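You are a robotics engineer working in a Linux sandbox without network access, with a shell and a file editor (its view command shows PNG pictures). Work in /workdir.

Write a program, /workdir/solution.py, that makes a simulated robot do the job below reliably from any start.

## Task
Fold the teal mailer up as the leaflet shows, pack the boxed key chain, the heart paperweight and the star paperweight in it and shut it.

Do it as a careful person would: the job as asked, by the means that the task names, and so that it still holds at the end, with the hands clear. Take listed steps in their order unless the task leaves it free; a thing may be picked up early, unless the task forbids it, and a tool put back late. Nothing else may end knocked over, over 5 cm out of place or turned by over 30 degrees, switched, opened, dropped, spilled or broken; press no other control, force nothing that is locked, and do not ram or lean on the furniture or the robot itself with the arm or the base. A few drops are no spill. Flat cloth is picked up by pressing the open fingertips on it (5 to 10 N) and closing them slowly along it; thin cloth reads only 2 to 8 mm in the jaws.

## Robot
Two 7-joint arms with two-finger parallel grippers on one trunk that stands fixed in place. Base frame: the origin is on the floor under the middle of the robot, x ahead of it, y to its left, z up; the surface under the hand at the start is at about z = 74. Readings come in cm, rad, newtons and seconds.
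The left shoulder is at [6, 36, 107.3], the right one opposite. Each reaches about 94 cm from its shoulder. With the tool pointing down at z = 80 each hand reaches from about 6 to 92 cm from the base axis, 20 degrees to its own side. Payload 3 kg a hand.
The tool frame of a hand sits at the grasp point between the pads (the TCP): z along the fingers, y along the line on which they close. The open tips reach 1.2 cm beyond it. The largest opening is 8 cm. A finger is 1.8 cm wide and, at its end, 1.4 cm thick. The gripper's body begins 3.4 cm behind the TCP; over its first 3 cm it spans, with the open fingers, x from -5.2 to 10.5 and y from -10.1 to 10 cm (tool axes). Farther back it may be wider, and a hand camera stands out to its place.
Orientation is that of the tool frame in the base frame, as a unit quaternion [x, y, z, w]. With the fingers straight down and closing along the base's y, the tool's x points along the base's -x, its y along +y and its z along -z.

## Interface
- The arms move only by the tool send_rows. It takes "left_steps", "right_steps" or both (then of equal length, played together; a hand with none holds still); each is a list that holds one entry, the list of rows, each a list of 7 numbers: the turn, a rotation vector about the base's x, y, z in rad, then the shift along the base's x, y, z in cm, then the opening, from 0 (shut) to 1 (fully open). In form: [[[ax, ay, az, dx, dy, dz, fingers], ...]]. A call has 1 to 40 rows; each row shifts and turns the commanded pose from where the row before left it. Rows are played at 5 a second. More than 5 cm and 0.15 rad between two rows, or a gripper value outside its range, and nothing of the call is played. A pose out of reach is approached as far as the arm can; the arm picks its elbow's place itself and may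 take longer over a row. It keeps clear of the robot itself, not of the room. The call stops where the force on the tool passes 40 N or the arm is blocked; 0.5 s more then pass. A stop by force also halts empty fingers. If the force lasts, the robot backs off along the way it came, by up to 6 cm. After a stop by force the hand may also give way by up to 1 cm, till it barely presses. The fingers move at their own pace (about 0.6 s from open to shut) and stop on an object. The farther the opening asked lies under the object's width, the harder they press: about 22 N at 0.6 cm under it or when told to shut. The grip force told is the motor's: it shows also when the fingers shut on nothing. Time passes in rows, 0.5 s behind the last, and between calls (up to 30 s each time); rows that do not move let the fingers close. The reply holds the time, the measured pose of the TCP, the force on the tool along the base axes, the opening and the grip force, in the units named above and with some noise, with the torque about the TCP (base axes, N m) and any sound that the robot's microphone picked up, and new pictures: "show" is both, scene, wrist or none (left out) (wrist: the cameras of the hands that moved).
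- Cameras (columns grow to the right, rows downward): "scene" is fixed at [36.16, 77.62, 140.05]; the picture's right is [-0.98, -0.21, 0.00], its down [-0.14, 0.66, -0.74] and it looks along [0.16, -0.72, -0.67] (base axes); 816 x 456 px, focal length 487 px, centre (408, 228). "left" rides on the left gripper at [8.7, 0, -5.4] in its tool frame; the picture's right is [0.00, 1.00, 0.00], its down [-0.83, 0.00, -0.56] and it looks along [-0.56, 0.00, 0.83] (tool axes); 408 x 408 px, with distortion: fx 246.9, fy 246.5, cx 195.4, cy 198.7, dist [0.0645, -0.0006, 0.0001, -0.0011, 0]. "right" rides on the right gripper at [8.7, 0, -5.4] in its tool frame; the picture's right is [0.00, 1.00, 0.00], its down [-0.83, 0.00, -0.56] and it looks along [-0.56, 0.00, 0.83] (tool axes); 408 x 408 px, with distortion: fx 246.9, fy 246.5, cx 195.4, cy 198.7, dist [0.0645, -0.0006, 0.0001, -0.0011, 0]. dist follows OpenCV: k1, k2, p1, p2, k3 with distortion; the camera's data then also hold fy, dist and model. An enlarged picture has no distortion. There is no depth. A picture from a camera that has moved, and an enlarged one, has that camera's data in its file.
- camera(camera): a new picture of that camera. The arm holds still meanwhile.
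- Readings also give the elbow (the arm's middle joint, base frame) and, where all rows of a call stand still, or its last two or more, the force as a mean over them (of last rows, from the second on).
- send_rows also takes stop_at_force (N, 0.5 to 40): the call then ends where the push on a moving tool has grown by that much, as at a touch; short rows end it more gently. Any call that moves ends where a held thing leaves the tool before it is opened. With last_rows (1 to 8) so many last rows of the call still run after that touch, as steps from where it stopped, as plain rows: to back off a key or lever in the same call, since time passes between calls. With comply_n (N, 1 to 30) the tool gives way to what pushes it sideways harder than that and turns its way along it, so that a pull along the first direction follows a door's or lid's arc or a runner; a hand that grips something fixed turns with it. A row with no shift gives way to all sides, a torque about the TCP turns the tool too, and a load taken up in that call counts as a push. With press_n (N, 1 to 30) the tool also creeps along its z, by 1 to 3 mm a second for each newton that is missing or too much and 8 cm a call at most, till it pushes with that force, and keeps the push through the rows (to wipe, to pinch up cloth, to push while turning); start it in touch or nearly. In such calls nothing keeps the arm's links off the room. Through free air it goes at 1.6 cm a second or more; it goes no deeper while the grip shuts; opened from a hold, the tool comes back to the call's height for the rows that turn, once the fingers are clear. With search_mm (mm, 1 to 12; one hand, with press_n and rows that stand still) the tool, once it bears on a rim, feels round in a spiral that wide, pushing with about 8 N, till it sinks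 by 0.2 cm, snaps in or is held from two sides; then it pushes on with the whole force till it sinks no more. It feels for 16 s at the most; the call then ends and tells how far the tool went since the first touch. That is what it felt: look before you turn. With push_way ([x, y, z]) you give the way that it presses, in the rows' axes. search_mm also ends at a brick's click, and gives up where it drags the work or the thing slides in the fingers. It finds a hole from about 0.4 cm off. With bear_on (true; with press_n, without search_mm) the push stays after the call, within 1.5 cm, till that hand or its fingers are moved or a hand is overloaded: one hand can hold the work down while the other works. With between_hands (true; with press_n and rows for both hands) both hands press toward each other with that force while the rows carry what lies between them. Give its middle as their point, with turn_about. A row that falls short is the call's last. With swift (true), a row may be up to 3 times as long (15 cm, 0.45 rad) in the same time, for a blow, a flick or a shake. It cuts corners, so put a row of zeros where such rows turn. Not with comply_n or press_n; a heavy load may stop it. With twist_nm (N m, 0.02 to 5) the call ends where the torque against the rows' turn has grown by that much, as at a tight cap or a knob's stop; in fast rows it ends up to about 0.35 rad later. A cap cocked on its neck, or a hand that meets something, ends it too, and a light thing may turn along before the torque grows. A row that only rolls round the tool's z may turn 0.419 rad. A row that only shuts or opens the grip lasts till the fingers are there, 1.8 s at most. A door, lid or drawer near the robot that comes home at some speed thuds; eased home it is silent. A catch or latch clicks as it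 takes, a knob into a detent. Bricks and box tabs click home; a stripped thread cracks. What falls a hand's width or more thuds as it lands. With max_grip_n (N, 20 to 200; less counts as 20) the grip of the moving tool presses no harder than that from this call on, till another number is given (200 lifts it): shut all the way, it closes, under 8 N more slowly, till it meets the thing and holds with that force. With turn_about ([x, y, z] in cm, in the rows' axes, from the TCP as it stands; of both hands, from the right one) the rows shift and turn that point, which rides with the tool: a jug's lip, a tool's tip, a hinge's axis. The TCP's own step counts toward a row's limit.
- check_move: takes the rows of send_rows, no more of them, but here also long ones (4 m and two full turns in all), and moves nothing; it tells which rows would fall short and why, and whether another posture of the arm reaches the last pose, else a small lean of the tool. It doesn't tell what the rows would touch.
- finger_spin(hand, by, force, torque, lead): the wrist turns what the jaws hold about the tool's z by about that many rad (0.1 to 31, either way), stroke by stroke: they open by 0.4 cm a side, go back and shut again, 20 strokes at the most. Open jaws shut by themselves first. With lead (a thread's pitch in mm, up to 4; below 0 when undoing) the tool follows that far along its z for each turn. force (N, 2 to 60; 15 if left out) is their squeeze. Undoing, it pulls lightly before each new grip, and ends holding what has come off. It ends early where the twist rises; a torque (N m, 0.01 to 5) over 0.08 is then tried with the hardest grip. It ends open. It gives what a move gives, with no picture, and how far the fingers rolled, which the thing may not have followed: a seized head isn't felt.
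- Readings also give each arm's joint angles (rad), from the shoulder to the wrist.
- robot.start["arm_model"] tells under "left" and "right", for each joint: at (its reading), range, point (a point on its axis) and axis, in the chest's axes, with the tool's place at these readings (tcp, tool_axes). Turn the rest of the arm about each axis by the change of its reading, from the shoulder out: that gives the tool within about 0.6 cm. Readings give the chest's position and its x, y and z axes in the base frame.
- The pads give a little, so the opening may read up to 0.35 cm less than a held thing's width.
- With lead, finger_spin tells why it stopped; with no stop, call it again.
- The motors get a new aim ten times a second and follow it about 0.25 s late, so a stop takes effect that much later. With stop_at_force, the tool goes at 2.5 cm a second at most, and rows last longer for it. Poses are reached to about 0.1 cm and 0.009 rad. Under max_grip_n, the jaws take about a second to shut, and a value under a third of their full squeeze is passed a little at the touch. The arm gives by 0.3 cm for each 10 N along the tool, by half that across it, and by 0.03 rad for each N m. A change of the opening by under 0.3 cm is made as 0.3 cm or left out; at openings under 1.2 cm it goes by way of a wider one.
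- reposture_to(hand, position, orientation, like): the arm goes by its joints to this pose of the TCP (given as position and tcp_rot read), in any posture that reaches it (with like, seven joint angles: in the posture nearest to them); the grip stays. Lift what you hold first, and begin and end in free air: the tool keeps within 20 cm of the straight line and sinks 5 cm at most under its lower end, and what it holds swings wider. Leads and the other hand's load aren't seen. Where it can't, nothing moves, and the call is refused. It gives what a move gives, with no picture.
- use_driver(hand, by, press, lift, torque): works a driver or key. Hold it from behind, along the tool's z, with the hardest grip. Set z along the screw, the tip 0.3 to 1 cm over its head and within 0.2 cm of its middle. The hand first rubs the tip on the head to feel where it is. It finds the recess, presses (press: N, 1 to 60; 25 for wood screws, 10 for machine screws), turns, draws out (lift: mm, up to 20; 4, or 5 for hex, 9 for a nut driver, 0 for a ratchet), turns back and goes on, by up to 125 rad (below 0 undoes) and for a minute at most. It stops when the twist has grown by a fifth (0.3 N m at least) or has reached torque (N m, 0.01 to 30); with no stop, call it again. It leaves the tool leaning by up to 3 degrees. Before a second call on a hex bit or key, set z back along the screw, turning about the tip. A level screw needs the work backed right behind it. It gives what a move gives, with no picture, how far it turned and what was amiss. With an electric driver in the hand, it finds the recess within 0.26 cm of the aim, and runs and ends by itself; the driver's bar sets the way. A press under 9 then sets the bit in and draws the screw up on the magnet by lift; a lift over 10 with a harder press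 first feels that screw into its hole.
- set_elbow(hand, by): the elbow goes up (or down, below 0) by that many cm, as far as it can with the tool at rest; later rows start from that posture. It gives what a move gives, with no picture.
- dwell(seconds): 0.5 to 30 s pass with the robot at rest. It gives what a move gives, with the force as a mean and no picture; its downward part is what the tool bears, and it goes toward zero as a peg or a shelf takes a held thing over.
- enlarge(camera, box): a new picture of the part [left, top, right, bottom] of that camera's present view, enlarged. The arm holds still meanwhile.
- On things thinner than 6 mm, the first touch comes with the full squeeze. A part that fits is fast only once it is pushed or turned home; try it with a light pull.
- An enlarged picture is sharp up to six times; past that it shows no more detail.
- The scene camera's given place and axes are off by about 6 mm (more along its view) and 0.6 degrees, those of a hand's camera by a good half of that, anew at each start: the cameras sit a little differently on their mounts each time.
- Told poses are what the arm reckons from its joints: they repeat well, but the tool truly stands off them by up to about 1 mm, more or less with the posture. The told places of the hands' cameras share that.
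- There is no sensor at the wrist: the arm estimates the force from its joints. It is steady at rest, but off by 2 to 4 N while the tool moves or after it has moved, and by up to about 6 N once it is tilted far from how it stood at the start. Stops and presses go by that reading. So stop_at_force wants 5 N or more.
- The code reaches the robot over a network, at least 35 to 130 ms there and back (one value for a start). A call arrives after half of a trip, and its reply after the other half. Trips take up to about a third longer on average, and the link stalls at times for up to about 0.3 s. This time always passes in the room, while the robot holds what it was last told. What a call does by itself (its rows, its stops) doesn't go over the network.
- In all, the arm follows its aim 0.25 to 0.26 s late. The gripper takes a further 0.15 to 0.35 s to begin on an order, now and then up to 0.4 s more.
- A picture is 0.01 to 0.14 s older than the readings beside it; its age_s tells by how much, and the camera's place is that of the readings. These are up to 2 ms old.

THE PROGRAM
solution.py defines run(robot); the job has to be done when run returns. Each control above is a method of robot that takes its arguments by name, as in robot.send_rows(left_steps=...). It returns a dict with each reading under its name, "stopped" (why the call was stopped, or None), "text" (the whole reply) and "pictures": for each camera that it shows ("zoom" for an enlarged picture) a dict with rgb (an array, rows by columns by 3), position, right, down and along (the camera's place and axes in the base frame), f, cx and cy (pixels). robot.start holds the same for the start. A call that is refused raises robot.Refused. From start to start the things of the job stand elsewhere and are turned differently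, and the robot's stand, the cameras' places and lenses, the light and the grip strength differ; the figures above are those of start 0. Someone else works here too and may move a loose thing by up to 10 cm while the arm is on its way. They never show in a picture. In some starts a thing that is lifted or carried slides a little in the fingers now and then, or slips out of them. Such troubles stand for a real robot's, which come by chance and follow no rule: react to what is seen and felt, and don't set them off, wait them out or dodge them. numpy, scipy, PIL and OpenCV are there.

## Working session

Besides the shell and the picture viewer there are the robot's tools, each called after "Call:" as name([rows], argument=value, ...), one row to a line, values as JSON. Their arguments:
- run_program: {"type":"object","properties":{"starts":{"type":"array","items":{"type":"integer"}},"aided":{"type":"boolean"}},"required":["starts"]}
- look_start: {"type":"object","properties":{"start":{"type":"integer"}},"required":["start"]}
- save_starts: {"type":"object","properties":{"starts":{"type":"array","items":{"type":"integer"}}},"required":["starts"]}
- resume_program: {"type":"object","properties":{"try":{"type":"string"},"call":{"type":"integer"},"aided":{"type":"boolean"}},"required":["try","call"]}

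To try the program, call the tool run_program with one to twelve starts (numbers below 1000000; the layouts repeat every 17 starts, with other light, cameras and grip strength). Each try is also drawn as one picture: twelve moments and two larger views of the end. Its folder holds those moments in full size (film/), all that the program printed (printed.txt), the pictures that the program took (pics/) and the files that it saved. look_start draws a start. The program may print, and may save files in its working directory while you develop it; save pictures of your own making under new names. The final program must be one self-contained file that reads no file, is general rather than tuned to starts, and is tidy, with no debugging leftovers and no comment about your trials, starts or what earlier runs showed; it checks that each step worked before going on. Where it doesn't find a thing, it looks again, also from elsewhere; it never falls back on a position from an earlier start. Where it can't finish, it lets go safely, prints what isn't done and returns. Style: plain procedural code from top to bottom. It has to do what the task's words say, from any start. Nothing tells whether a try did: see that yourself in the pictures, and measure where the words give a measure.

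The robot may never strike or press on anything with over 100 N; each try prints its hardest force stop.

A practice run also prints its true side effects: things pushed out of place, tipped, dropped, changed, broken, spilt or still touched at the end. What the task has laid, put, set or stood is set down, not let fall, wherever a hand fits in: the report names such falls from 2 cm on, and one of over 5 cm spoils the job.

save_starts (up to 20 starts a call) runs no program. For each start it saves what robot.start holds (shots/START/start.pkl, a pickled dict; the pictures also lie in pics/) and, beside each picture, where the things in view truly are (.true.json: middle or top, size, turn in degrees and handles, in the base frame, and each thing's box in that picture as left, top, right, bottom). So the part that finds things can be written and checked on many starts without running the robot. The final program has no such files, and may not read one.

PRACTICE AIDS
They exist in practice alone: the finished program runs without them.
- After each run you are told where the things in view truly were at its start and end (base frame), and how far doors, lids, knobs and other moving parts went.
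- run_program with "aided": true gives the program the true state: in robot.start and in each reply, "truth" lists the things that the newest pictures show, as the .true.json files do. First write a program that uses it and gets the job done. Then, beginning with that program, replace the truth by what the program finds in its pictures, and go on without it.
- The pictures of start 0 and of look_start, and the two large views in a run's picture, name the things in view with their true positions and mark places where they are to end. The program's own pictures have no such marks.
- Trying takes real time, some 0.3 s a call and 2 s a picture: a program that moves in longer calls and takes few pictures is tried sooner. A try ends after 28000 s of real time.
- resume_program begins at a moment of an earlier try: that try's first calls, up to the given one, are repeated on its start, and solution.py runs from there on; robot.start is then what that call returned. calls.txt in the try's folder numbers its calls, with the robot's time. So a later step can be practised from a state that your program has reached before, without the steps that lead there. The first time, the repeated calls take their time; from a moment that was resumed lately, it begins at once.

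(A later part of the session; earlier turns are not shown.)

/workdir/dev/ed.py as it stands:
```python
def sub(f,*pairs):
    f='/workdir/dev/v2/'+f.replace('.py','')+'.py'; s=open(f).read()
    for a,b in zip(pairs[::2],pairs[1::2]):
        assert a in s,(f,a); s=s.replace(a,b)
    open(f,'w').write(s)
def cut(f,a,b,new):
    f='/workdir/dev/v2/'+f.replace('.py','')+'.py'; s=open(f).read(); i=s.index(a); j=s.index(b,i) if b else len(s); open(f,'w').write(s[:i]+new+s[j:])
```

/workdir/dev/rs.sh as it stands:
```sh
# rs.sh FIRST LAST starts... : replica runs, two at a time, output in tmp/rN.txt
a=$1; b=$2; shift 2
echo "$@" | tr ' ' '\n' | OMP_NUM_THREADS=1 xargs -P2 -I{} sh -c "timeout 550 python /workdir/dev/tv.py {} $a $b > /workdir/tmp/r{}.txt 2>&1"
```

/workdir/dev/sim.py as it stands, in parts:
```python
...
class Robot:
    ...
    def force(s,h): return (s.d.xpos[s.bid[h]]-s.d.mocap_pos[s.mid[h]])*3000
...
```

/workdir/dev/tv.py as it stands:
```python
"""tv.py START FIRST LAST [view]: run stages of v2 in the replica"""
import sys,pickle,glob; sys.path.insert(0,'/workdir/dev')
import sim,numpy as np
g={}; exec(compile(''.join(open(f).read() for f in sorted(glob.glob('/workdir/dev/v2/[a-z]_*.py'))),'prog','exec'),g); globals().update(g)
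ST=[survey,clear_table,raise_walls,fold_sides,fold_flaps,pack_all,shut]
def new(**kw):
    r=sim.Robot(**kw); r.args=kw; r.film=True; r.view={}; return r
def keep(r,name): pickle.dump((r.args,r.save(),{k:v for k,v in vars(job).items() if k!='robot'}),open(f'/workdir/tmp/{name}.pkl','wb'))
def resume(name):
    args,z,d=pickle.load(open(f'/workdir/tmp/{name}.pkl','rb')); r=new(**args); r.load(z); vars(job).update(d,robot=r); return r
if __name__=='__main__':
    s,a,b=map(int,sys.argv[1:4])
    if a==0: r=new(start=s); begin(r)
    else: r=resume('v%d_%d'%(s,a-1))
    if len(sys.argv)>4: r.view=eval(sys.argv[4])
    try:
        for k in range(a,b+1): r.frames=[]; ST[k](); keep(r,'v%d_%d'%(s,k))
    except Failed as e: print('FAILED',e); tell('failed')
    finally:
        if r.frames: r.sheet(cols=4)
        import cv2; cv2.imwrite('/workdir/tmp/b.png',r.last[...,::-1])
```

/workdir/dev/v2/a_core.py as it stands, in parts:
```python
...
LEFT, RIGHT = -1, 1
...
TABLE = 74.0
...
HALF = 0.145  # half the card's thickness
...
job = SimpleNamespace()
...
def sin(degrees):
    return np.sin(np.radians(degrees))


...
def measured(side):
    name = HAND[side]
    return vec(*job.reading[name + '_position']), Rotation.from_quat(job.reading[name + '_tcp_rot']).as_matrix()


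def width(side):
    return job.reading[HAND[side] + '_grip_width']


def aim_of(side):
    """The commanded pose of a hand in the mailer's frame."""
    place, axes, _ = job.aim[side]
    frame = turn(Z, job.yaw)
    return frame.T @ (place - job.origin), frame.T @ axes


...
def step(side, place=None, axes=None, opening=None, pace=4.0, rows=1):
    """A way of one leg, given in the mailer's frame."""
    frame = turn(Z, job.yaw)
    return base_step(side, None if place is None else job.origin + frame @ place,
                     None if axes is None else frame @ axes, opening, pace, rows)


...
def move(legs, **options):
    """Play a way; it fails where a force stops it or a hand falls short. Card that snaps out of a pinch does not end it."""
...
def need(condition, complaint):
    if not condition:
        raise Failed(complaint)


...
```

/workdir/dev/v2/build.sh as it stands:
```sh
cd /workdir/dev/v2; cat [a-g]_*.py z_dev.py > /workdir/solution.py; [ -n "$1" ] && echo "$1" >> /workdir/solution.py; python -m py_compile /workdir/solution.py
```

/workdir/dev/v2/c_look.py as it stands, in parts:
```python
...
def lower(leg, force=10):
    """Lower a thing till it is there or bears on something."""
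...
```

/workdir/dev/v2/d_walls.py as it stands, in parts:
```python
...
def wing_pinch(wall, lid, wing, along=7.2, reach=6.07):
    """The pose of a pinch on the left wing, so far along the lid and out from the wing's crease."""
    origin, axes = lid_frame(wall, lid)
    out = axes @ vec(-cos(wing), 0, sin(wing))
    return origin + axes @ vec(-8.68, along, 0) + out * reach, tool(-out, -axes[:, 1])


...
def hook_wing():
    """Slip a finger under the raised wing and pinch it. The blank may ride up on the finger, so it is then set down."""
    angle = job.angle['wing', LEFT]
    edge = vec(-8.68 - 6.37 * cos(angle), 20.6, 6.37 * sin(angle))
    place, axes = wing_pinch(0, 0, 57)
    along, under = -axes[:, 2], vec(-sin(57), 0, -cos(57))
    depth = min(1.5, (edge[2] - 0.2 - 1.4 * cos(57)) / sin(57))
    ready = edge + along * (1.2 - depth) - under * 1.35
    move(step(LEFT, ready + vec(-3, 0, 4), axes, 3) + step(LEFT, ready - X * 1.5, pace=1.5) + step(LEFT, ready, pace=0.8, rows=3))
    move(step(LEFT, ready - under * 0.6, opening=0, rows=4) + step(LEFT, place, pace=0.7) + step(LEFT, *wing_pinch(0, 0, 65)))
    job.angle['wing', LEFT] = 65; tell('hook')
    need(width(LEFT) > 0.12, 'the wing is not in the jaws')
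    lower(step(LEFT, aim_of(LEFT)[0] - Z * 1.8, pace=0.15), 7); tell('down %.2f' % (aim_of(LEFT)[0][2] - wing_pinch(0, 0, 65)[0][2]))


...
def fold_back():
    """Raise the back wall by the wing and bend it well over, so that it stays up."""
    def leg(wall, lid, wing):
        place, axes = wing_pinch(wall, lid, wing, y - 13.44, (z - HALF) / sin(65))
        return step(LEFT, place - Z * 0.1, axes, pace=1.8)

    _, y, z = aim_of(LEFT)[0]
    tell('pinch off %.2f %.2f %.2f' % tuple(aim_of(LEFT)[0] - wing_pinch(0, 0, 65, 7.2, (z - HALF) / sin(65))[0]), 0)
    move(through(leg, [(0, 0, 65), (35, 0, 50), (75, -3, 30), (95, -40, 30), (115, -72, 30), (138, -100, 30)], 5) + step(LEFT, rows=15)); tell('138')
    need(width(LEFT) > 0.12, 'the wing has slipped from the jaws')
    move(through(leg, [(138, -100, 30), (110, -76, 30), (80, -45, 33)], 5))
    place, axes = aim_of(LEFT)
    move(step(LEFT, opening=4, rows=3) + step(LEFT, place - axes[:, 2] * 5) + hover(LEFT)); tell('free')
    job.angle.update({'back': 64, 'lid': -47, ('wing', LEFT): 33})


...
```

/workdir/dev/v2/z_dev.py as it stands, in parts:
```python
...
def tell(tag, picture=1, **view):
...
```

```bash
cd /workdir/dev; sed -n 183,215p sim.py | cut -c1-240; grep -n "start 3\|hook" ../tmp/r3.txt | head
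```

```text
                    if e>.15 or er>.02: s.low(h[0]+' SHORT',-max(e,er*10))
            for k in range(20):
                for h,(p,q) in W.items(): s.d.mocap_pos[s.mid[h]]=p[k]; s.d.mocap_quat[s.mid[h]]=q[k]
                s.tick()
                if k%5==4 and any(np.linalg.norm(s.force(h))>40+150*np.linalg.norm(rows[h][i,3:6])/20 for h in rows): stop='force 40 N in row %d'%i; break
            s.watch()
            if stop: break
        if stop:
            for h in s.arm:
                b=s.bid[h]; s.p[h]=s.d.xpos[b]*100; s.R[h]=Rot.from_quat(s.d.xquat[b][[1,2,3,0]]); s.aim(h,s.p[h],s.R[h])
        s.wait(.6); return s.reply(stop)
    def dwell(s,seconds): s.wait(seconds); return s.reply(None)
    def camera(s,camera):
        s.wait(.1); r=s.reply(None)
        if camera=='scene': return r
        d=s.d; b=s.bid[camera]; R=d.xmat[b].reshape(3,3); e0=d.xpos[b]*100+R@[8.7,0,-5.4]; C0=np.array([[0,1,0],[-.8265,0,-.5629],[-.5629,0,.8265]])@R.T
        er=np.random.default_rng(s.seed*2+(camera=='left')).normal(size=6); e=e0+R@er[:3]*.3; C=Rot.from_rotvec(er[3:]*.005).as_matrix()@C0
        im=np.full((408,408,3),(205,180,135),np.uint8); zb=np.zeros((408,408)); f=247.; parts=[]
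        if not hasattr(s,'hull'): s.hull={n:ConvexHull(V).simplices for n,V in s.V.items()}
        for n,V in s.V.items():
            if n.startswith((camera+' cam',camera+' bracket')): continue
            b=s.m.geom(n).bodyid[0]; col=(25,25,25) if 'tip' in n else (200,200,205) if s.ishand[s.m.geom(n).id] else (235,235,230) if 'key' in n else (110,80,90) if 'heart' in n else (70,80,120) if 'star' in n else (15,110,115)
            tri=V[s.hull[n]]
            if 'paper' in n:
                P=OUTLINE[n[:-2]]; tri=np.concatenate([(lambda W:W[ConvexHull(W).simplices])(np.array(ext([(0,0),P[i-1],P[i]],-.8,.8))) for i in range(len(P))])
            parts.append(((tri@d.xmat[b].reshape(3,3).T+d.xpos[b]*100-e)@C.T,np.array(col)))
        for tri,col in parts:
            for Q in tri:
                if Q[:,2].min()<1: continue
                U=Q[:,:2]/Q[:,2:]*f+[195.4,198.7]; lo=np.maximum(U.min(0).astype(int),0); hi=np.minimum(U.max(0).astype(int)+2,408)
                if (hi<=lo).any(): continue
                N=np.cross(Q[1]-Q[0],Q[2]-Q[0]); nn=np.linalg.norm(N); k=N@Q[0]
                if nn<1e-9 or abs(k)<1e-9: continue
13:#52 164 hook: d -0.1,0.1,0.2 -0/0 | lw64 | L -0,0,0 w0.27 R 0,0,0 w8.00 
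```

```bash
cd /workdir/dev; python - <<'EOF'
s=open('sim.py').read()
s=s.replace("""stop='force 40 N in row %d'%i; break
""","""stop='force 40 N in row %d'%i; break
                if stop_at_force and k%5==4 and any(np.linalg.norm(s.force(h)-F0[h])>stop_at_force for h in rows): stop='touch in row %d'%i; break
""")
open('sim.py','w').write(s)
from ed import *
sub('d_walls','''    move(step(LEFT, ready - under * 0.6, opening=0, rows=4) + step(LEFT, place, pace=0.7) + step(LEFT, *wing_pinch(0, 0, 65)))
    job.angle['wing', LEFT] = 65; tell('hook')
    need(width(LEFT) > 0.12, 'the wing is not in the jaws')
    lower(step(LEFT, aim_of(LEFT)[0] - Z * 1.8, pace=0.15), 7); tell('down %.2f' % (aim_of(LEFT)[0][2] - wing_pinch(0, 0, 65)[0][2]))
''','''    move(step(LEFT, ready - under * 0.6, opening=0, rows=4) + step(LEFT, place, pace=0.7) + step(LEFT, *wing_pinch(0, 0, 86), rows=5)); tell('hook')
    need(width(LEFT) > 0.12, 'the wing is not in the jaws')
    lower(step(LEFT, wing_pinch(0, 0, 86, reach=4)[0], pace=0.15), 7)
    job.reach = measured(LEFT)[0][2] - TABLE - HALF + 0.1; tell('reach %.2f' % job.reach)
    move(step(LEFT, *wing_pinch(0, 0, 65, reach=job.reach), rows=4))
    job.angle['wing', LEFT] = 65
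''',
'''wing_pinch(wall, lid, wing, y - 13.44, (z - HALF) / sin(65))''','''wing_pinch(wall, lid, wing, along, job.reach)''',
'''    _, y, z = aim_of(LEFT)[0]
''','''    along = aim_of(LEFT)[0][1] - 13.44
''','''wing_pinch(0, 0, 65, 7.2, (z - HALF) / sin(65))[0]''','''wing_pinch(0, 0, 65, 7.2, job.reach)[0]''')
EOF
(time sh rs.sh 2 2 3 4) 2>&1 | grep real;  grep -A22 hook ../tmp/r3.txt | cut -c1-170;  grep -A5 hook ../tmp/r4.txt | cut -c1-170
```

```text
real	0m42.281s
#52 165 hook: d -0.1,0.1,0.2 -0/0 | lw86 | L -0,-0,0 w0.27 R 0,0,0 w8.00 
#53 166 touched: d -0.1,0.1,0.2 -0/0 |  | L -0,0,0 w0.27 R 0,0,0 w8.00 
#53 166 reach 6.13: d -0.1,0.1,0.2 -0/0 |  | L -0,0,0 w0.27 R 0,0,0 w8.00 
#55 169 drag: d -0.1,0.1,0.2 -0/0 | lw65 | L -0,0,-0 w0.27 R 0,0,0 w8.00 
  v0 q1.00 d -0.0,0.0,0.2 0/0 lw61/65
#59 177 lowered: d 0.1,0.1,1.3 0/7 | F2 B4 lid3 | L -0,0,0 w0.27 R 0,-0,-0 w4.01 R.shank>front wall:0
#60 178 pinched: d 0.2,-0.2,0.6 0/3 | F47 lid-2 | L 1,-4,0 w0.27 R -1,4,0 w0.28 R.shank>front wall:2
#68 195 held: d 0.3,0.4,0.1 1/0 | F163 B-0 lid1 lfe-63 rfe-63 | L -1,2,1 w0.27 R 0,-2,5 w3.04 
  v0 q1.00 d -0.0,-0.0,0.1 -0/0 F93/95 lfe-33/-34 rfe-39/-34
#72 204 holds: d -0.0,-0.0,0.2 -0/0 | F87 lfe-34 rfe-34 | L -0,0,0 w0.27 R -0,-1,13 w0.27 
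#72 204 pinch off 0.03 -0.23 -0.00: d -0.0,-0.0,0.2 -0/0 |  | L -0,0,0 w0.27 R -0,-1,13 w0.27 
#74 214 138: d -0.0,-0.1,0.1 0/0 | B137 lid-99 lfe-32 lbe-3 lw29 rfe-32 rbe-3 | L -1,1,4 w0.27 R -0,-1,11 w0.27 
#76 220 free: d -0.0,-0.1,0.2 0/0 | B71 lid-52 lbe-0 lw36 rbe-0 | L 0,0,0 w4.00 R -0,-1,10 w0.27 
  v0 q0.99 d -0.0,0.0,0.2 0/0 B68/70 lid-50/-52 lw35/37 lfe-33/-31 lbe-1/-0
#82 229 holds: d 0.0,-0.0,0.2 0/0 | B68 lid-54 lw39 | L 0,0,0 w8.00 R -0,-0,13 w0.28 
  v0 q0.99 d -0.1,0.0,0.2 0/0 B67/68 lid-53/-55
#44 148 hook: d 0.3,0.0,0.2 -0/0 | lw83 | L 4,-1,8 w0.28 R 0,0,0 w8.00 
#45 149 touched: d 0.3,0.0,0.1 -0/0 |  | L -0,-0,0 w0.27 R 0,0,0 w8.00 
#45 149 reach 6.41: d 0.3,0.0,0.1 -0/0 |  | L -0,-0,0 w0.27 R 0,0,0 w8.00 
#47 153 drag: d -0.2,0.1,0.2 -0/0 | lw65 | L -0,-0,-0 w0.27 R 0,0,0 w8.00 
  v0 q1.00 d -0.0,0.0,0.2 -0/0 lw61/65
#51 160 lowered: d 0.1,0.2,1.3 0/7 | F2 B4 lid3 | L -0,0,0 w0.27 R 0,-0,-0 w4.01 R.shank>front wall:0
```

```bash
cd /workdir/dev; python - <<'EOF'
from ed import *
sub('d_walls','*wing_pinch(0, 0, 86), rows=5)','*wing_pinch(0, 0, 86, reach=6.6), rows=5)')
EOF
sh v2/build.sh
```

```text
(no output)
```

Call:
run_program(starts=[17,18,19,22,24,27], aided=true)

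```text
start 17: the program ran to its end; ended at 274 s after 161 calls; force stops 1, the hardest at 40 N; side effects: mailer back is still touched; mailer right back ear is still touched; mailer left side is still touched; mailer left inner is still touched; picture: runs/052_start17/film.png
truly, at the start (base frame, cm): teal mailer middle [42.9, 19.2, 74.1], turned -109.0 degrees; boxed key chain middle [65.7, -10.2, 74.8], turned -83.0 degrees; teal mailer inside top [43.3, 19.1, 74.3], turned -109.0 degrees; heart paperweight middle [46.4, -27.0, 74.8], turned 129.0 degrees; star paperweight middle [42.1, -10.1, 74.8], turned 39.0 degrees; teal mailer left back ear middle [56.0, 27.8, 74.1], turned to 0.0 degrees (shut 90.0, open 0.0); teal mailer left outer wall middle [47.2, 32.0, 74.1], turned to 0.0 degrees (shut 90.0, open 0.0); teal mailer back wall middle [52.2, 16.1, 74.1], turned to -0.0 degrees (shut 90.0, open 0.0); teal mailer left wall top middle [48.5, 35.8, 74.1], turned to 0.0 degrees (shut 90.0, open 0.0); teal mailer left lid wing middle [65.0, 23.9, 74.1], turned to 0.0 degrees (shut 90.0, open 0.0); teal mailer left inner wall middle [49.7, 39.5, 74.1], turned to 0.0 degrees (shut 90.0, open 0.0); teal mailer lid middle [61.4, 13.0, 74.1], turned to -0.0 degrees (shut 90.0, open 0.0); teal mailer right lid wing middle [57.7, 2.2, 74.1], turned to 0.0 degrees (shut 90.0, open 0.0); teal mailer left front ear middle [37.7, 33.9, 74.1], turned to -0.0 degrees (shut 90.0, open 0.0); teal mailer right inner wall middle [36.1, -1.1, 74.1], turned to 0.0 degrees (shut 90.0, open 0.0); teal mailer right back ear middle [48.2, 4.5, 74.1], turned to 0.0 degrees (shut 90.0, open 0.0)
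truly, at the end (base frame, cm): teal mailer middle [48.7, 9.9, 74.1], turned -92.0 degrees; teal mailer inside top [49.1, 9.9, 74.3], turned -92.0 degrees; heart paperweight middle [44.2, -36.2, 74.8], turned 179.0 degrees; teal mailer right back ear middle [54.5, 3.0, 77.7], turned to 172.0 degrees (shut 90.0, open 0.0); teal mailer left inner wall middle [49.0, 18.7, 78.1], turned to 105.0 degrees (shut 90.0, open 0.0); teal mailer left outer wall middle [49.0, 19.7, 77.8], turned to 90.3 degrees (shut 90.0, open 0.0); teal mailer left front ear middle [45.4, 19.5, 77.8], turned to 90.1 degrees (shut 90.0, open 0.0); teal mailer left wall top middle [49.0, 19.3, 81.6], turned to 69.8 degrees (shut 90.0, open 0.0); teal mailer left back ear middle [52.6, 19.3, 77.8], turned to 90.3 degrees (shut 90.0, open 0.0); teal mailer back wall middle [55.1, 9.7, 77.8], turned to 87.4 degrees (shut 90.0, open 0.0); teal mailer right outer wall middle [48.3, -3.6, 74.2], turned to 0.2 degrees (shut 90.0, open 0.0); teal mailer right lid wing middle [59.7, -1.9, 85.1], turned to 1.4 degrees (shut 90.0, open 0.0); teal mailer front wall middle [42.4, 10.1, 77.8], turned to 86.5 degrees (shut 90.0, open 0.0); teal mailer right wall top middle [48.2, -7.6, 74.2], turned to 0.4 degrees (shut 90.0, open 0.0); teal mailer lid middle [60.0, 9.6, 85.0], turned to -50.5 degrees (shut 90.0, open 0.0); teal mailer left lid wing middle [59.4, 20.5, 86.4], turned to 36.8 degrees (shut 90.0, open 0.0)
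truly, parts that move: teal mailer left back ear turns from 90 (shut) to 0 (open) degrees: 0 at the start, 0 to 172 on the way, 90.3 at the end; teal mailer left outer wall turns from 90 (shut) to 0 (open) degrees: 0 at the start, -0.1 to 90.6 on the way, 90.3 at the end; teal mailer back wall turns from 90 (shut) to 0 (open) degrees: -0 at the start, -0.7 to 133.6 on the way, 87.4 at the end; teal mailer left wall top turns from 90 (shut) to 0 (open) degrees: 0 at the start, 0 to 99.1 on the way, 69.8 at the end; teal mailer left lid wing turns from 90 (shut) to 0 (open) degrees: 0 at the start, 0 to 85.3 on the way, 36.8 at the end; teal mailer left inner wall turns from 90 (shut) to 0 (open) degrees: 0 at the start, 0 to 105 on the way, 105 at the end; teal mailer lid turns from 90 (shut) to 0 (open) degrees: -0 at the start, -95.5 to 3.4 on the way, -50.5 at the end; teal mailer right lid wing turns from 90 (shut) to 0 (open) degrees: 0 at the start, -0.9 to 1.6 on the way, 1.4 at the end
#160 not done: stopped in row 4 (left hand): the force on the tool passed its limit at 40 N

start 18: the program ran to its end; ended at 229 s after 130 calls; force stops 0; side effects: mailer front is still touched; picture: runs/052_start18/film.png
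truly, at the start (base frame, cm): teal mailer middle [51.5, 18.1, 74.1], turned -8.0 degrees; boxed key chain middle [46.5, -13.8, 74.8], turned -92.0 degrees; teal mailer inside top [51.6, 18.5, 74.3], turned -8.0 degrees; heart paperweight middle [61.6, -6.4, 74.8], turned 138.0 degrees; star paperweight middle [37.0, -19.1, 74.8], turned -179.0 degrees; teal mailer back wall middle [52.9, 27.8, 74.1], turned to -0.0 degrees (shut 90.0, open 0.0); teal mailer right front ear middle [62.3, 6.9, 74.1], turned to -0.0 degrees (shut 90.0, open 0.0); teal mailer left back ear middle [40.7, 29.4, 74.1], turned to 0.0 degrees (shut 90.0, open 0.0); teal mailer lid middle [54.2, 37.4, 74.1], turned to -0.0 degrees (shut 90.0, open 0.0); teal mailer left outer wall middle [38.1, 20.0, 74.1], turned to -0.0 degrees (shut 90.0, open 0.0); teal mailer right back ear middle [65.0, 26.0, 74.1], turned to 0.0 degrees (shut 90.0, open 0.0); teal mailer left lid wing middle [42.9, 39.0, 74.1], turned to 0.0 degrees (shut 90.0, open 0.0); blue t-shirt middle [76.3, -46.1, 76.2], its own corners (two of the hem, then the upper outer ends) [[75.7, -43.0, 74.1], [73.8, -45.3, 74.2], [79.0, -51.1, 74.1], [67.6, -44.5, 74.6]], the middle of its top edge [84.3, -44.8, 75.2], 25% lying open; teal mailer left wall top middle [34.2, 20.6, 74.1], turned to 0.0 degrees (shut 90.0, open 0.0); teal mailer front wall middle [50.2, 8.4, 74.1], turned to 0.0 degrees (shut 90.0, open 0.0); teal mailer right outer wall middle [64.9, 16.3, 74.1], turned to 0.0 degrees (shut 90.0, open 0.0)
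truly, at the end (base frame, cm): teal mailer middle [43.4, 10.0, 74.1], turned -89.0 degrees; teal mailer inside top [43.8, 10.0, 74.3], turned -89.0 degrees; teal mailer front wall middle [37.1, 9.8, 77.8], turned to 87.8 degrees (shut 90.0, open 0.0); teal mailer left front ear middle [35.3, 21.6, 77.6], turned to -33.3 degrees (shut 90.0, open 0.0); teal mailer left back ear middle [52.5, 22.5, 75.5], turned to 0.3 degrees (shut 90.0, open 0.0); teal mailer left outer wall middle [43.1, 23.5, 74.2], turned to 0.4 degrees (shut 90.0, open 0.0); teal mailer left lid wing middle [60.1, 21.1, 81.8], turned to 44.4 degrees (shut 90.0, open 0.0); teal mailer left wall top middle [43.0, 27.4, 74.2], turned to 0.0 degrees (shut 90.0, open 0.0); teal mailer left inner wall middle [42.9, 31.4, 74.2], turned to -0.0 degrees (shut 90.0, open 0.0); teal mailer back wall middle [53.0, 10.2, 75.5], turned to 22.3 degrees (shut 90.0, open 0.0); teal mailer lid middle [61.4, 10.4, 80.1], turned to 10.1 degrees (shut 90.0, open 0.0); teal mailer tuck flap middle [69.2, 10.6, 85.1], turned to 0.7 degrees (shut 90.0, open 0.0)
truly, parts that move: teal mailer back wall turns from 90 (shut) to 0 (open) degrees: -0 at the start, -0.7 to 72.1 on the way, 22.3 at the end; teal mailer right front ear turns from 90 (shut) to 0 (open) degrees: -0 at the start, -68.2 to 1.2 on the way, -33.3 at the end; teal mailer left back ear turns from 90 (shut) to 0 (open) degrees: 0 at the start, 0 to 0.3 on the way, 0.3 at the end; teal mailer lid turns from 90 (shut) to 0 (open) degrees: -0 at the start, -2.8 to 10.1 on the way, 10.1 at the end; teal mailer left outer wall turns from 90 (shut) to 0 (open) degrees: -0 at the start, -0.5 to 0.6 on the way, 0.4 at the end; teal mailer right back ear turns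 from 90 (shut) to 0 (open) degrees: 0 at the start, 0 to 1.3 on the way, 1.1 at the end; teal mailer left lid wing turns from 90 (shut) to 0 (open) degrees: 0 at the start, 0 to 85.1 on the way, 44.4 at the end; teal mailer left wall top turns from 90 (shut) to 0 (open) degrees: 0 at the start, 0 to 0 on the way, 0 at the end
#129 not done: the wing has slipped from the jaws

start 19: the program ran to its end; ended at 224 s after 126 calls; force stops 0; side effects: mailer front is still touched; picture: runs/052_start19/film.png
truly, at the start (base frame, cm): teal mailer middle [58.6, 9.0, 74.1], turned -149.0 degrees; boxed key chain middle [41.8, -23.1, 74.8], turned -52.0 degrees; teal mailer inside top [58.8, 8.7, 74.3], turned -149.0 degrees; heart paperweight middle [60.1, -23.8, 74.8], turned 140.0 degrees; star paperweight middle [53.1, -36.3, 74.8], turned 29.0 degrees; teal mailer front wall middle [53.5, 17.3, 74.1], turned to 0.0 degrees (shut 90.0, open 0.0); teal mailer left front ear middle [64.0, 23.6, 74.1], turned to -0.0 degrees (shut 90.0, open 0.0); teal mailer left outer wall middle [70.1, 16.0, 74.1], turned to 0.0 degrees (shut 90.0, open 0.0); teal mailer back wall middle [63.7, 0.6, 74.1], turned to -0.0 degrees (shut 90.0, open 0.0); teal mailer right front ear middle [43.1, 10.8, 74.1], turned to -0.0 degrees (shut 90.0, open 0.0); teal mailer right outer wall middle [47.1, 1.9, 74.1], turned to 0.0 degrees (shut 90.0, open 0.0); teal mailer left wall top middle [73.5, 18.1, 74.1], turned to 0.0 degrees (shut 90.0, open 0.0); teal mailer right lid wing middle [59.0, -13.6, 74.1], turned to 0.0 degrees (shut 90.0, open 0.0); teal mailer left back ear middle [74.1, 7.1, 74.1], turned to 0.0 degrees (shut 90.0, open 0.0); teal mailer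 right back ear middle [53.2, -5.7, 74.1], turned to 0.0 degrees (shut 90.0, open 0.0); teal mailer right wall top middle [43.7, -0.1, 74.1], turned to 0.0 degrees (shut 90.0, open 0.0)
truly, at the end (base frame, cm): teal mailer middle [48.1, 9.8, 74.1], turned -89.0 degrees; boxed key chain middle [50.0, -56.1, 74.8], turned -90.0 degrees; teal mailer inside top [48.5, 9.8, 74.3], turned -89.0 degrees; heart paperweight middle [49.9, -46.0, 74.8], turned -175.0 degrees; star paperweight middle [53.1, -36.3, 74.8], turned 29.0 degrees; teal mailer front wall middle [41.8, 9.6, 77.8], turned to 87.6 degrees (shut 90.0, open 0.0); teal mailer left front ear middle [40.1, 21.4, 77.6], turned to -32.2 degrees (shut 90.0, open 0.0); teal mailer left outer wall middle [47.8, 23.3, 74.2], turned to 0.4 degrees (shut 90.0, open 0.0); teal mailer back wall middle [57.3, 10.0, 76.2], turned to 33.6 degrees (shut 90.0, open 0.0); teal mailer left wall top middle [47.7, 27.3, 74.2], turned to -0.0 degrees (shut 90.0, open 0.0); teal mailer left back ear middle [56.9, 22.3, 76.1], turned to 0.7 degrees (shut 90.0, open 0.0); teal mailer right outer wall middle [48.5, -3.7, 74.2], turned to 0.4 degrees (shut 90.0, open 0.0); teal mailer left inner wall middle [47.6, 31.2, 74.2], turned to 0.0 degrees (shut 90.0, open 0.0); teal mailer right back ear middle [57.5, -2.2, 76.1], turned to 1.1 degrees (shut 90.0, open 0.0); teal mailer right wall top middle [48.6, -7.7, 74.2], turned to 0.5 degrees (shut 90.0, open 0.0); teal mailer left lid wing middle [62.8, 20.8, 83.9], turned to 43.4 degrees (shut 90.0, open 0.0)
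truly, parts that move: teal mailer front wall turns from 90 (shut) to 0 (open) degrees: 0 at the start, 0 to 159.1 on the way, 87.6 at the end; teal mailer left front ear turns from 90 (shut) to 0 (open) degrees: -0 at the start, -66.4 to -0 on the way, -32.2 at the end; teal mailer left outer wall turns from 90 (shut) to 0 (open) degrees: 0 at the start, -0.1 to 2.2 on the way, 0.4 at the end; teal mailer back wall turns from 90 (shut) to 0 (open) degrees: -0 at the start, -0.7 to 80.2 on the way, 33.6 at the end; teal mailer right front ear turns from 90 (shut) to 0 (open) degrees: -0 at the start, -66.4 to 1.1 on the way, -32.2 at the end; teal mailer right outer wall turns from 90 (shut) to 0 (open) degrees: 0 at the start, 0 to 1.2 on the way, 0.4 at the end; teal mailer left wall top turns from 90 (shut) to 0 (open) degrees: 0 at the start, 0 to 0 on the way, -0 at the end; teal mailer right lid wing turns from 90 (shut) to 0 (open) degrees: 0 at the start, 0 to 1.4 on the way, 1.2 at the end
#125 not done: the back wall does not stay up

start 22: the program ran to its end; ended at 169 s after 104 calls; force stops 1, the hardest at 40 N; side effects: mailer front is still touched; mailer left dust is still touched; picture: runs/052_start22/film.png
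truly, at the start (base frame, cm): teal mailer middle [54.3, 14.5, 74.1], turned -102.0 degrees; boxed key chain middle [56.8, -20.0, 74.8], turned 84.0 degrees; teal mailer inside top [54.7, 14.4, 74.3], turned -102.0 degrees; heart paperweight middle [41.5, -18.0, 74.8], turned 46.0 degrees; star paperweight middle [41.9, -26.7, 74.8], turned -82.0 degrees; teal mailer left outer wall middle [57.2, 27.7, 74.1], turned to 0.0 degrees (shut 90.0, open 0.0); teal mailer left wall top middle [58.0, 31.6, 74.1], turned to 0.0 degrees (shut 90.0, open 0.0); teal mailer left front ear middle [47.4, 28.5, 74.1], turned to -0.0 degrees (shut 90.0, open 0.0); teal mailer left back ear middle [66.4, 24.5, 74.1], turned to 0.0 degrees (shut 90.0, open 0.0); teal mailer front wall middle [44.8, 16.6, 74.1], turned to 0.0 degrees (shut 90.0, open 0.0); teal mailer left inner wall middle [58.8, 35.5, 74.1], turned to 0.0 degrees (shut 90.0, open 0.0); teal mailer back wall middle [63.9, 12.5, 74.1], turned to -0.0 degrees (shut 90.0, open 0.0); teal mailer left lid wing middle [75.8, 21.6, 74.1], turned to 0.0 degrees (shut 90.0, open 0.0); teal mailer right outer wall middle [51.5, 1.3, 74.1], turned to -0.0 degrees (shut 90.0, open 0.0); teal mailer lid middle [73.4, 10.5, 74.1], turned to -0.0 degrees (shut 90.0, open 0.0); teal mailer right front ear middle [42.3, 4.5, 74.1], turned to -0.0 degrees (shut 90.0, open 0.0)
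truly, at the end (base frame, cm): teal mailer middle [48.1, 9.6, 74.2], turned -88.0 degrees; boxed key chain middle [50.0, -46.1, 74.8], turned 90.0 degrees; teal mailer inside top [48.5, 9.6, 74.4], turned -88.0 degrees; heart paperweight middle [50.3, -56.2, 74.8], turned -2.0 degrees; star paperweight middle [50.3, -36.4, 74.8], turned -73.0 degrees; teal mailer left lid wing middle [56.0, 21.1, 87.4], turned to 31.4 degrees (shut 90.0, open 0.0); teal mailer front wall middle [41.9, 9.4, 77.9], turned to 88.4 degrees (shut 90.0, open 0.0); teal mailer left front ear middle [40.2, 21.3, 77.6], turned to -28.2 degrees (shut 90.0, open 0.0); teal mailer left back ear middle [54.6, 22.1, 77.6], turned to 0.3 degrees (shut 90.0, open 0.0); teal mailer lid middle [57.7, 10.1, 87.1], turned to -5.2 degrees (shut 90.0, open 0.0); teal mailer back wall middle [55.1, 9.9, 77.8], turned to 77.2 degrees (shut 90.0, open 0.0); teal mailer left outer wall middle [47.7, 23.1, 74.2], turned to 0.8 degrees (shut 90.0, open 0.0); teal mailer tuck flap middle [60.6, 10.2, 95.9], turned to 0.6 degrees (shut 90.0, open 0.0); teal mailer left wall top middle [47.5, 27.1, 74.2], turned to 0.0 degrees (shut 90.0, open 0.0); teal mailer left inner wall middle [47.4, 31.0, 74.2], turned to 0.0 degrees (shut 90.0, open 0.0); teal mailer right back ear middle [55.5, -2.4, 77.8], turned to 1.1 degrees (shut 90.0, open 0.0)
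truly, parts that move: teal mailer left outer wall turns from 90 (shut) to 0 (open) degrees: 0 at the start, -0.1 to 0.8 on the way, 0.8 at the end; teal mailer left wall top turns from 90 (shut) to 0 (open) degrees: 0 at the start, 0 to 0 on the way, 0 at the end; teal mailer left front ear turns from 90 (shut) to 0 (open) degrees: -0 at the start, -60.6 to 0.1 on the way, -28.2 at the end; teal mailer left back ear turns from 90 (shut) to 0 (open) degrees: 0 at the start, 0 to 0.4 on the way, 0.3 at the end; teal mailer front wall turns from 90 (shut) to 0 (open) degrees: 0 at the start, 0 to 157.4 on the way, 88.4 at the end; teal mailer left inner wall turns from 90 (shut) to 0 (open) degrees: 0 at the start, 0 to 0 on the way, 0 at the end; teal mailer back wall turns from 90 (shut) to 0 (open) degrees: -0 at the start, -0.7 to 80.8 on the way, 77.2 at the end; teal mailer left lid wing turns from 90 (shut) to 0 (open) degrees: 0 at the start, 0 to 85.9 on the way, 31.4 at the end
#103 not done: stopped in row 5 (left hand): the force on the tool passed its limit at 40 N

start 24: the program ran to its end; ended at 182 s after 106 calls; force stops 0; side effects: mailer front is still touched; picture: runs/052_start24/film.png
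truly, at the start (base frame, cm): teal mailer middle [41.1, 22.8, 74.1], turned -77.0 degrees; boxed key chain middle [45.6, -6.9, 74.8], turned 90.0 degrees; teal mailer inside top [41.5, 22.8, 74.3], turned -77.0 degrees; heart paperweight middle [48.9, -20.6, 74.8], turned 148.0 degrees; star paperweight middle [57.2, 6.4, 74.8], turned -168.0 degrees; teal mailer back wall middle [50.7, 25.0, 74.1], turned to -0.0 degrees (shut 90.0, open 0.0); teal mailer left back ear middle [47.7, 36.9, 74.1], turned to 0.0 degrees (shut 90.0, open 0.0); teal mailer left outer wall middle [38.0, 35.9, 74.1], turned to 0.0 degrees (shut 90.0, open 0.0); teal mailer lid middle [60.1, 27.2, 74.1], turned to -0.0 degrees (shut 90.0, open 0.0); teal mailer left lid wing middle [57.4, 38.4, 74.1], turned to 0.0 degrees (shut 90.0, open 0.0); teal mailer right inner wall middle [46.1, 1.9, 74.1], turned to 0.0 degrees (shut 90.0, open 0.0); teal mailer left wall top middle [37.1, 39.8, 74.1], turned to 0.0 degrees (shut 90.0, open 0.0); teal mailer right wall top middle [45.2, 5.7, 74.1], turned to 0.0 degrees (shut 90.0, open 0.0); teal mailer right back ear middle [53.4, 13.0, 74.1], turned to 0.0 degrees (shut 90.0, open 0.0); teal mailer left inner wall middle [36.2, 43.6, 74.1], turned to 0.0 degrees (shut 90.0, open 0.0); teal mailer front wall middle [31.6, 20.5, 74.1], turned to 0.0 degrees (shut 90.0, open 0.0)
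truly, at the end (base frame, cm): teal mailer middle [41.4, 9.9, 74.1], turned -90.0 degrees; teal mailer inside top [41.8, 9.9, 74.3], turned -90.0 degrees; teal mailer front wall middle [35.0, 9.9, 77.8], turned to 86.4 degrees (shut 90.0, open 0.0); teal mailer left front ear middle [33.5, 21.7, 77.6], turned to -33.7 degrees (shut 90.0, open 0.0); teal mailer left back ear middle [50.6, 22.1, 75.8], turned to 0.9 degrees (shut 90.0, open 0.0); teal mailer left outer wall middle [41.4, 23.4, 74.2], turned to 0.5 degrees (shut 90.0, open 0.0); teal mailer left wall top middle [41.4, 27.4, 74.2], turned to -0.0 degrees (shut 90.0, open 0.0); teal mailer left lid wing middle [57.7, 20.5, 82.6], turned to 45.4 degrees (shut 90.0, open 0.0); teal mailer left inner wall middle [41.4, 31.3, 74.2], turned to -0.0 degrees (shut 90.0, open 0.0); teal mailer back wall middle [50.8, 9.9, 75.8], turned to 26.9 degrees (shut 90.0, open 0.0); teal mailer lid middle [58.8, 9.9, 81.1], turned to 10.1 degrees (shut 90.0, open 0.0); teal mailer tuck flap middle [66.2, 9.8, 86.7], turned to 0.8 degrees (shut 90.0, open 0.0); teal mailer right inner wall middle [41.3, -11.5, 74.3], turned to 0.4 degrees (shut 90.0, open 0.0); teal mailer right lid wing middle [58.8, -1.6, 81.1], turned to 1.2 degrees (shut 90.0, open 0.0); mailer leaflet middle [88.9, 19.8, 87.3], turned -93.0 degrees
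truly, parts that move: teal mailer back wall turns from 90 (shut) to 0 (open) degrees: -0 at the start, -0.7 to 78.9 on the way, 26.9 at the end; teal mailer left back ear turns from 90 (shut) to 0 (open) degrees: 0 at the start, 0 to 0.9 on the way, 0.9 at the end; teal mailer left outer wall turns from 90 (shut) to 0 (open) degrees: 0 at the start, -0.2 to 0.6 on the way, 0.5 at the end; teal mailer lid turns from 90 (shut) to 0 (open) degrees: -0 at the start, -10.5 to 10.1 on the way, 10.1 at the end; teal mailer left lid wing turns from 90 (shut) to 0 (open) degrees: 0 at the start, 0 to 85.3 on the way, 45.4 at the end; teal mailer right inner wall turns from 90 (shut) to 0 (open) degrees: 0 at the start, 0 to 0.4 on the way, 0.4 at the end; teal mailer left wall top turns from 90 (shut) to 0 (open) degrees: 0 at the start, 0 to 0 on the way, -0 at the end; teal mailer right wall top turns from 90 (shut) to 0 (open) degrees: 0 at the start, 0 to 0.6 on the way, 0.5 at the end
#105 not done: the wing has slipped from the jaws

start 27: the program ran to its end; ended at 298 s after 176 calls; force stops 1, the hardest at 40 N; side effects: mailer back is still touched; mailer right back ear is still touched; mailer left inner is still touched; mailer right dust is still touched; mailer left roll is still touched; picture: runs/052_start27/film.png
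truly, at the start (base frame, cm): teal mailer middle [53.8, 20.5, 74.1], turned -54.0 degrees; boxed key chain middle [68.0, -18.0, 74.8], turned 71.0 degrees; teal mailer inside top [54.1, 20.7, 74.3], turned -54.0 degrees; heart paperweight middle [57.0, -9.4, 74.8], turned -80.0 degrees; star paperweight middle [71.0, -9.1, 74.8], turned 70.0 degrees; teal mailer left outer wall middle [45.9, 31.4, 74.1], turned to -0.0 degrees (shut 90.0, open 0.0); teal mailer left front ear middle [38.8, 24.7, 74.1], turned to -0.0 degrees (shut 90.0, open 0.0); teal mailer left wall top middle [43.5, 34.6, 74.1], turned to 0.0 degrees (shut 90.0, open 0.0); teal mailer front wall middle [45.9, 14.7, 74.1], turned to 0.0 degrees (shut 90.0, open 0.0); teal mailer left inner wall middle [41.2, 37.8, 74.1], turned to 0.0 degrees (shut 90.0, open 0.0); teal mailer left back ear middle [54.4, 36.1, 74.1], turned to 0.0 degrees (shut 90.0, open 0.0); teal mailer right inner wall middle [66.4, 3.2, 74.1], turned to 0.0 degrees (shut 90.0, open 0.0); teal mailer back wall middle [61.8, 26.2, 74.1], turned to -0.0 degrees (shut 90.0, open 0.0); teal mailer right front ear middle [53.2, 4.9, 74.1], turned to -0.0 degrees (shut 90.0, open 0.0); teal mailer right wall top middle [64.1, 6.3, 74.1], turned to 0.0 degrees (shut 90.0, open 0.0); teal mailer right outer wall middle [61.8, 9.6, 74.1], turned to -0.0 degrees (shut 90.0, open 0.0)
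truly, at the end (base frame, cm): teal mailer middle [48.6, 10.1, 74.2], turned -92.0 degrees; teal mailer inside top [49.0, 10.1, 74.3], turned -92.0 degrees; teal mailer right back ear middle [54.3, 3.1, 77.7], turned to 172.0 degrees (shut 90.0, open 0.0); teal mailer left outer wall middle [49.0, 20.0, 77.8], turned to 89.2 degrees (shut 90.0, open 0.0); teal mailer left inner wall middle [48.9, 18.6, 78.0], turned to 86.5 degrees (shut 90.0, open 0.0); teal mailer left front ear middle [45.4, 19.7, 77.8], turned to 89.5 degrees (shut 90.0, open 0.0); teal mailer left wall top middle [48.9, 19.7, 81.5], turned to 81.9 degrees (shut 90.0, open 0.0); teal mailer left back ear middle [52.5, 19.5, 77.8], turned to 89.5 degrees (shut 90.0, open 0.0); teal mailer back wall middle [54.9, 9.9, 77.8], turned to 87.0 degrees (shut 90.0, open 0.0); teal mailer right outer wall middle [48.1, -3.4, 74.2], turned to 0.2 degrees (shut 90.0, open 0.0); teal mailer right lid wing middle [59.5, -1.7, 85.1], turned to 1.3 degrees (shut 90.0, open 0.0); teal mailer front wall middle [42.3, 10.3, 77.8], turned to 86.7 degrees (shut 90.0, open 0.0); teal mailer right wall top middle [48.0, -7.4, 74.2], turned to 0.4 degrees (shut 90.0, open 0.0); teal mailer lid middle [60.0, 9.7, 85.0], turned to -50.7 degrees (shut 90.0, open 0.0); teal mailer right front ear middle [40.4, -1.5, 77.6], turned to -31.4 degrees (shut 90.0, open 0.0); teal mailer left lid wing middle [59.3, 20.6, 86.4], turned to 38.5 degrees (shut 90.0, open 0.0)
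truly, parts that move: teal mailer left outer wall turns from 90 (shut) to 0 (open) degrees: -0 at the start, -0.1 to 90.7 on the way, 89.2 at the end; teal mailer left front ear turns from 90 (shut) to 0 (open) degrees: -0 at the start, -68.5 to 162.8 on the way, 89.5 at the end; teal mailer left wall top turns from 90 (shut) to 0 (open) degrees: 0 at the start, 0 to 98.6 on the way, 81.9 at the end; teal mailer front wall turns from 90 (shut) to 0 (open) degrees: 0 at the start, 0 to 159.7 on the way, 86.7 at the end; teal mailer left inner wall turns from 90 (shut) to 0 (open) degrees: 0 at the start, 0 to 95.1 on the way, 86.5 at the end; teal mailer left back ear turns from 90 (shut) to 0 (open) degrees: 0 at the start, 0 to 172 on the way, 89.5 at the end; teal mailer right inner wall turns from 90 (shut) to 0 (open) degrees: 0 at the start, 0 to 0.4 on the way, 0.3 at the end; teal mailer back wall turns from 90 (shut) to 0 (open) degrees: -0 at the start, -0.7 to 133.5 on the way, 87 at the end
#175 not done: stopped in row 5 (left hand): the force on the tool passed its limit at 40 N
```

```bash
cd /workdir; cat > dev/lg.sh <<'EOF'
# lg.sh RUN FROM-PATTERN starts: the real logs from a tag on
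r=$1; p=$2; shift 2
for s in "$@"; do echo == $s; sed -n "/$p/,\$p" /workdir/runs/${r}_start$s/log.txt | grep -v -e 'touched' | sed 's/ |  | / | /; s/w8.0[0-9]//g; s/w7.9[0-9]//g; s/the force on the tool passed its limit//; s/(the .*//' | cut -c1-150; done
EOF
sh dev/lg.sh 052 hook 18 19 22 24
```

```text
== 18
#98 173 hook: d -0.2,0.2,0.4 -1/1 | lw84 | L -2,-1,-0 w0.24 R 0,-1,1  
    stopped in row 5 (left hand): the force on the tool changed by as much as was asked; the commanded pose now lies on the row's line, as far along a
#101 175 reach 6.19: d -0.2,0.2,0.2 0/0 | L -1,-1,0 w0.24 R 1,-1,1  
#104 179 drag: d -0.0,-0.2,0.2 0/0 | lw65 | L -1,-1,-1 w0.24 R 0,-1,-0  
  v20 q1.00 d -0.0,0.0,0.2 -0/0 lw65/65
#109 188 lowered: d -0.1,0.0,1.5 -0/7 | lid3 B3 | L -0,-2,-0 w0.24 R -0,-2,-1 w4.00 
#111 190 pinched: d -0.0,0.0,1.5 -0/9 | B6 F24 | L 0,-4,-1 w0.24 R -1,1,0 w0.86 
#120 207 held: d 0.2,0.5,0.1 1/0 | lfe-68 lid1 B-0 F160 rfe-68 | L -1,3,1 w0.24 R 3,-4,11 w3.04 
  v21 q0.97 d -0.1,0.0,0.2 -0/0 F183/? lfe-32/? rfe-32/-33
#125 217 holds: d -0.2,0.0,0.1 -0/0 | lfe-33 F86 rfe-33 | L -0,-2,-1 w0.24 R 3,1,9 w0.29 
#125 217 pinch off 0.00 0.14 -0.00: d -0.2,0.0,0.1 -0/0 | L -0,-2,-1 w0.24 R 3,1,9 w0.29 
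    stopped in row 9 (left hand): the held thing left the tool; the commanded pose is now the measured one
#129 228 138: d -0.4,-0.2,0.1 -0/0 | lid10 lw44 B22 F88 | L -1,-0,-1 w0.00 R 2,-3,9 w0.29 
not done: the wing has slipped from the jaws
#130 228 FAILED: d -0.4,-0.2,0.1 -0/0 | L -1,-0,-1 w0.00 R 2,-3,9 w0.29 
== 19
#90 158 hook: d -0.0,0.2,0.9 -0/3 | lw82 | L -0,-0,-0 w0.28 R 0,-1,-1  
    stopped in row 12 (left hand): the force on the tool changed by as much as was asked; the commanded pose now lies on the row's line, as far along 
#93 162 reach 5.35: d -0.0,0.1,0.2 -0/0 | L -0,-0,1 w0.28 R 0,-1,-1  
#96 165 drag: d -0.1,0.1,0.2 0/0 | lw65 | L 0,-1,1 w0.28 R 1,-2,-0  
  v19 q1.00 d -0.0,-0.0,0.2 0/0 lw65/65
#101 174 lowered: d -0.0,-0.0,1.6 0/7 | B3 lid4 | L -0,-1,1 w0.28 R 0,-2,-1 w3.98 
#103 176 pinched: d 0.1,0.1,0.4 0/2 | F47 lid1 | L -0,-1,1 w0.25 R 1,-1,0 w0.28 
#112 194 held: d 0.2,0.5,0.1 1/0 | rfe-66 F159 B-0 lfe-66 | L -3,5,2 w0.28 R 2,-6,9 w3.05 
  v20 q0.93 d -0.0,0.0,0.2 -0/0 F160/? lfe-32/? rfe-33/-32
#117 204 holds: d -0.0,0.0,0.1 -0/0 | rfe-32 F87 lfe-32 | L -1,0,1 w0.28 R 2,-4,9 w0.28 
#117 204 pinch off 0.07 -0.15 0.00: d -0.0,0.0,0.1 -0/0 | L -1,0,1 w0.28 R 2,-4,9 w0.28 
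#120 215 138: d -0.1,-0.3,0.5 1/2 | lo2 B56 lid39 lw50 | L 4,10,17 w2.41 R -4,-4,15 w0.28 
#123 221 free: d -0.1,-0.3,0.2 -0/0 | lo0 B34 lw43 | L -1,-1,-1 w4.03 R 2,-4,9 w0.28 
  v21 q0.88 d 0.0,-0.1,0.1 -1/0 B46/34 lid-3/? lw38/? lfe-31/-32 lbe-0/1
not done: the back wall does not stay up
#126 223 FAILED: d 0.0,-0.3,0.2 -0/0 | L 0,0,-1  R 3,-3,8 w0.28 
== 22
#74 119 hook: d -0.1,0.1,0.9 1/3 | lw82 | L 2,-1,-1 w0.28 R -1,-0,-2  
    stopped in row 13 (left hand): the force on the tool changed by as much as was asked; the commanded pose now lies on the row's line, as far along 
#77 122 reach 5.30: d -0.1,0.1,0.2 -0/0 | L 2,2,1 w0.28 R -2,0,-2  
#80 125 drag: d -0.1,-0.1,0.2 0/0 | lw65 | L 2,1,1 w0.28 R -2,0,-1  
  v18 q1.00 d -0.1,0.0,0.2 0/0 lw67/65
#85 133 lowered: d 0.1,0.1,1.5 0/7 | B3 lid3 | L 3,-1,0 w0.28 R 1,-0,0 w3.97 
#87 135 pinched: d 0.1,0.0,0.6 0/4 | F44 lid-0 | L 4,-4,0 w0.28 R -1,3,1 w0.31 
#96 152 held: d 0.2,0.9,0.1 1/0 | F157 rfe-61 B-0 lfe-61 lid2 | L 1,8,3 w0.28 R 2,-9,9 w3.13 
  v19 q1.00 d -0.1,-0.1,0.2 -1/0 F91/? lfe-23/? rfe-29/-28
#101 162 holds: d -0.1,-0.1,0.2 -1/0 | F87 rfe-28 lfe-28 | L 3,1,4 w0.28 R 2,-1,8 w0.28 
#101 162 pinch off 0.00 -0.06 -0.00: d -0.1,-0.1,0.2 -1/0 | L 3,1,4 w0.28 R 2,-1,8 w0.28 
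    stopped in row 5 (left hand):  at 40 N 
not done: stopped in row 5 (left hand):  at 40 N 
#104 168 FAILED: d -0.2,-0.3,0.2 0/0 | B77 lw31 lid-5 | L 2,8,3 w1.02 R 2,-1,2 w0.28 
== 24
#74 126 hook: d -0.1,0.1,0.4 -0/1 | lw84 | L 1,-0,-0 w0.24 R -2,-0,1  
    stopped in row 7 (left hand): the force on the tool changed by as much as was asked; the commanded pose now lies on the row's line, as far along a
#77 128 reach 6.14: d -0.1,0.1,0.2 -0/0 | L -0,0,-0 w0.24 R -1,-1,1  
#80 132 drag: d -0.2,0.0,0.2 -1/0 | lw65 | L -1,1,-3 w0.24 R -1,-1,0  
  v18 q0.99 d 0.3,-0.1,0.2 1/0 lw64/65
#85 142 lowered: d 0.4,-0.1,1.5 0/7 | B3 lid4 | L -2,1,1 w0.24 R -1,0,-2 w4.00 
#87 144 pinched: d 0.5,-0.2,0.8 1/5 | lid-0 F44 | L -0,-4,0 w0.24 R -4,5,1 w0.31 
#96 160 held: d 0.6,0.5,0.1 2/0 | rfe-68 B0 lfe-68 F160 | L -3,6,1 w0.24 R -1,-7,10 w3.06 
  v19 q0.99 d 0.0,-0.0,0.2 0/0 F102/? lfe-32/? rfe180/-34
#101 171 holds: d 0.0,-0.0,0.2 0/0 | rfe-34 lfe-34 F87 | L -2,3,-1 w0.24 R 3,-2,11 w0.27 
#101 171 pinch off -0.26 -0.38 -0.00: d 0.0,-0.0,0.2 0/0 | L -2,3,-1 w0.24 R 3,-2,11 w0.27 
    stopped in row 9 (left hand): the held thing left the tool; the commanded pose is now the measured one
#105 182 138: d -0.1,0.1,0.1 0/0 | lw45 B27 lid10 | L -1,0,-2 w0.00 R -0,-2,10 w0.27 
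not done: the wing has slipped from the jaws
#106 182 FAILED: d -0.1,0.1,0.1 0/0 | L -1,0,-2 w0.00 R -0,-2,10 w0.27 
```

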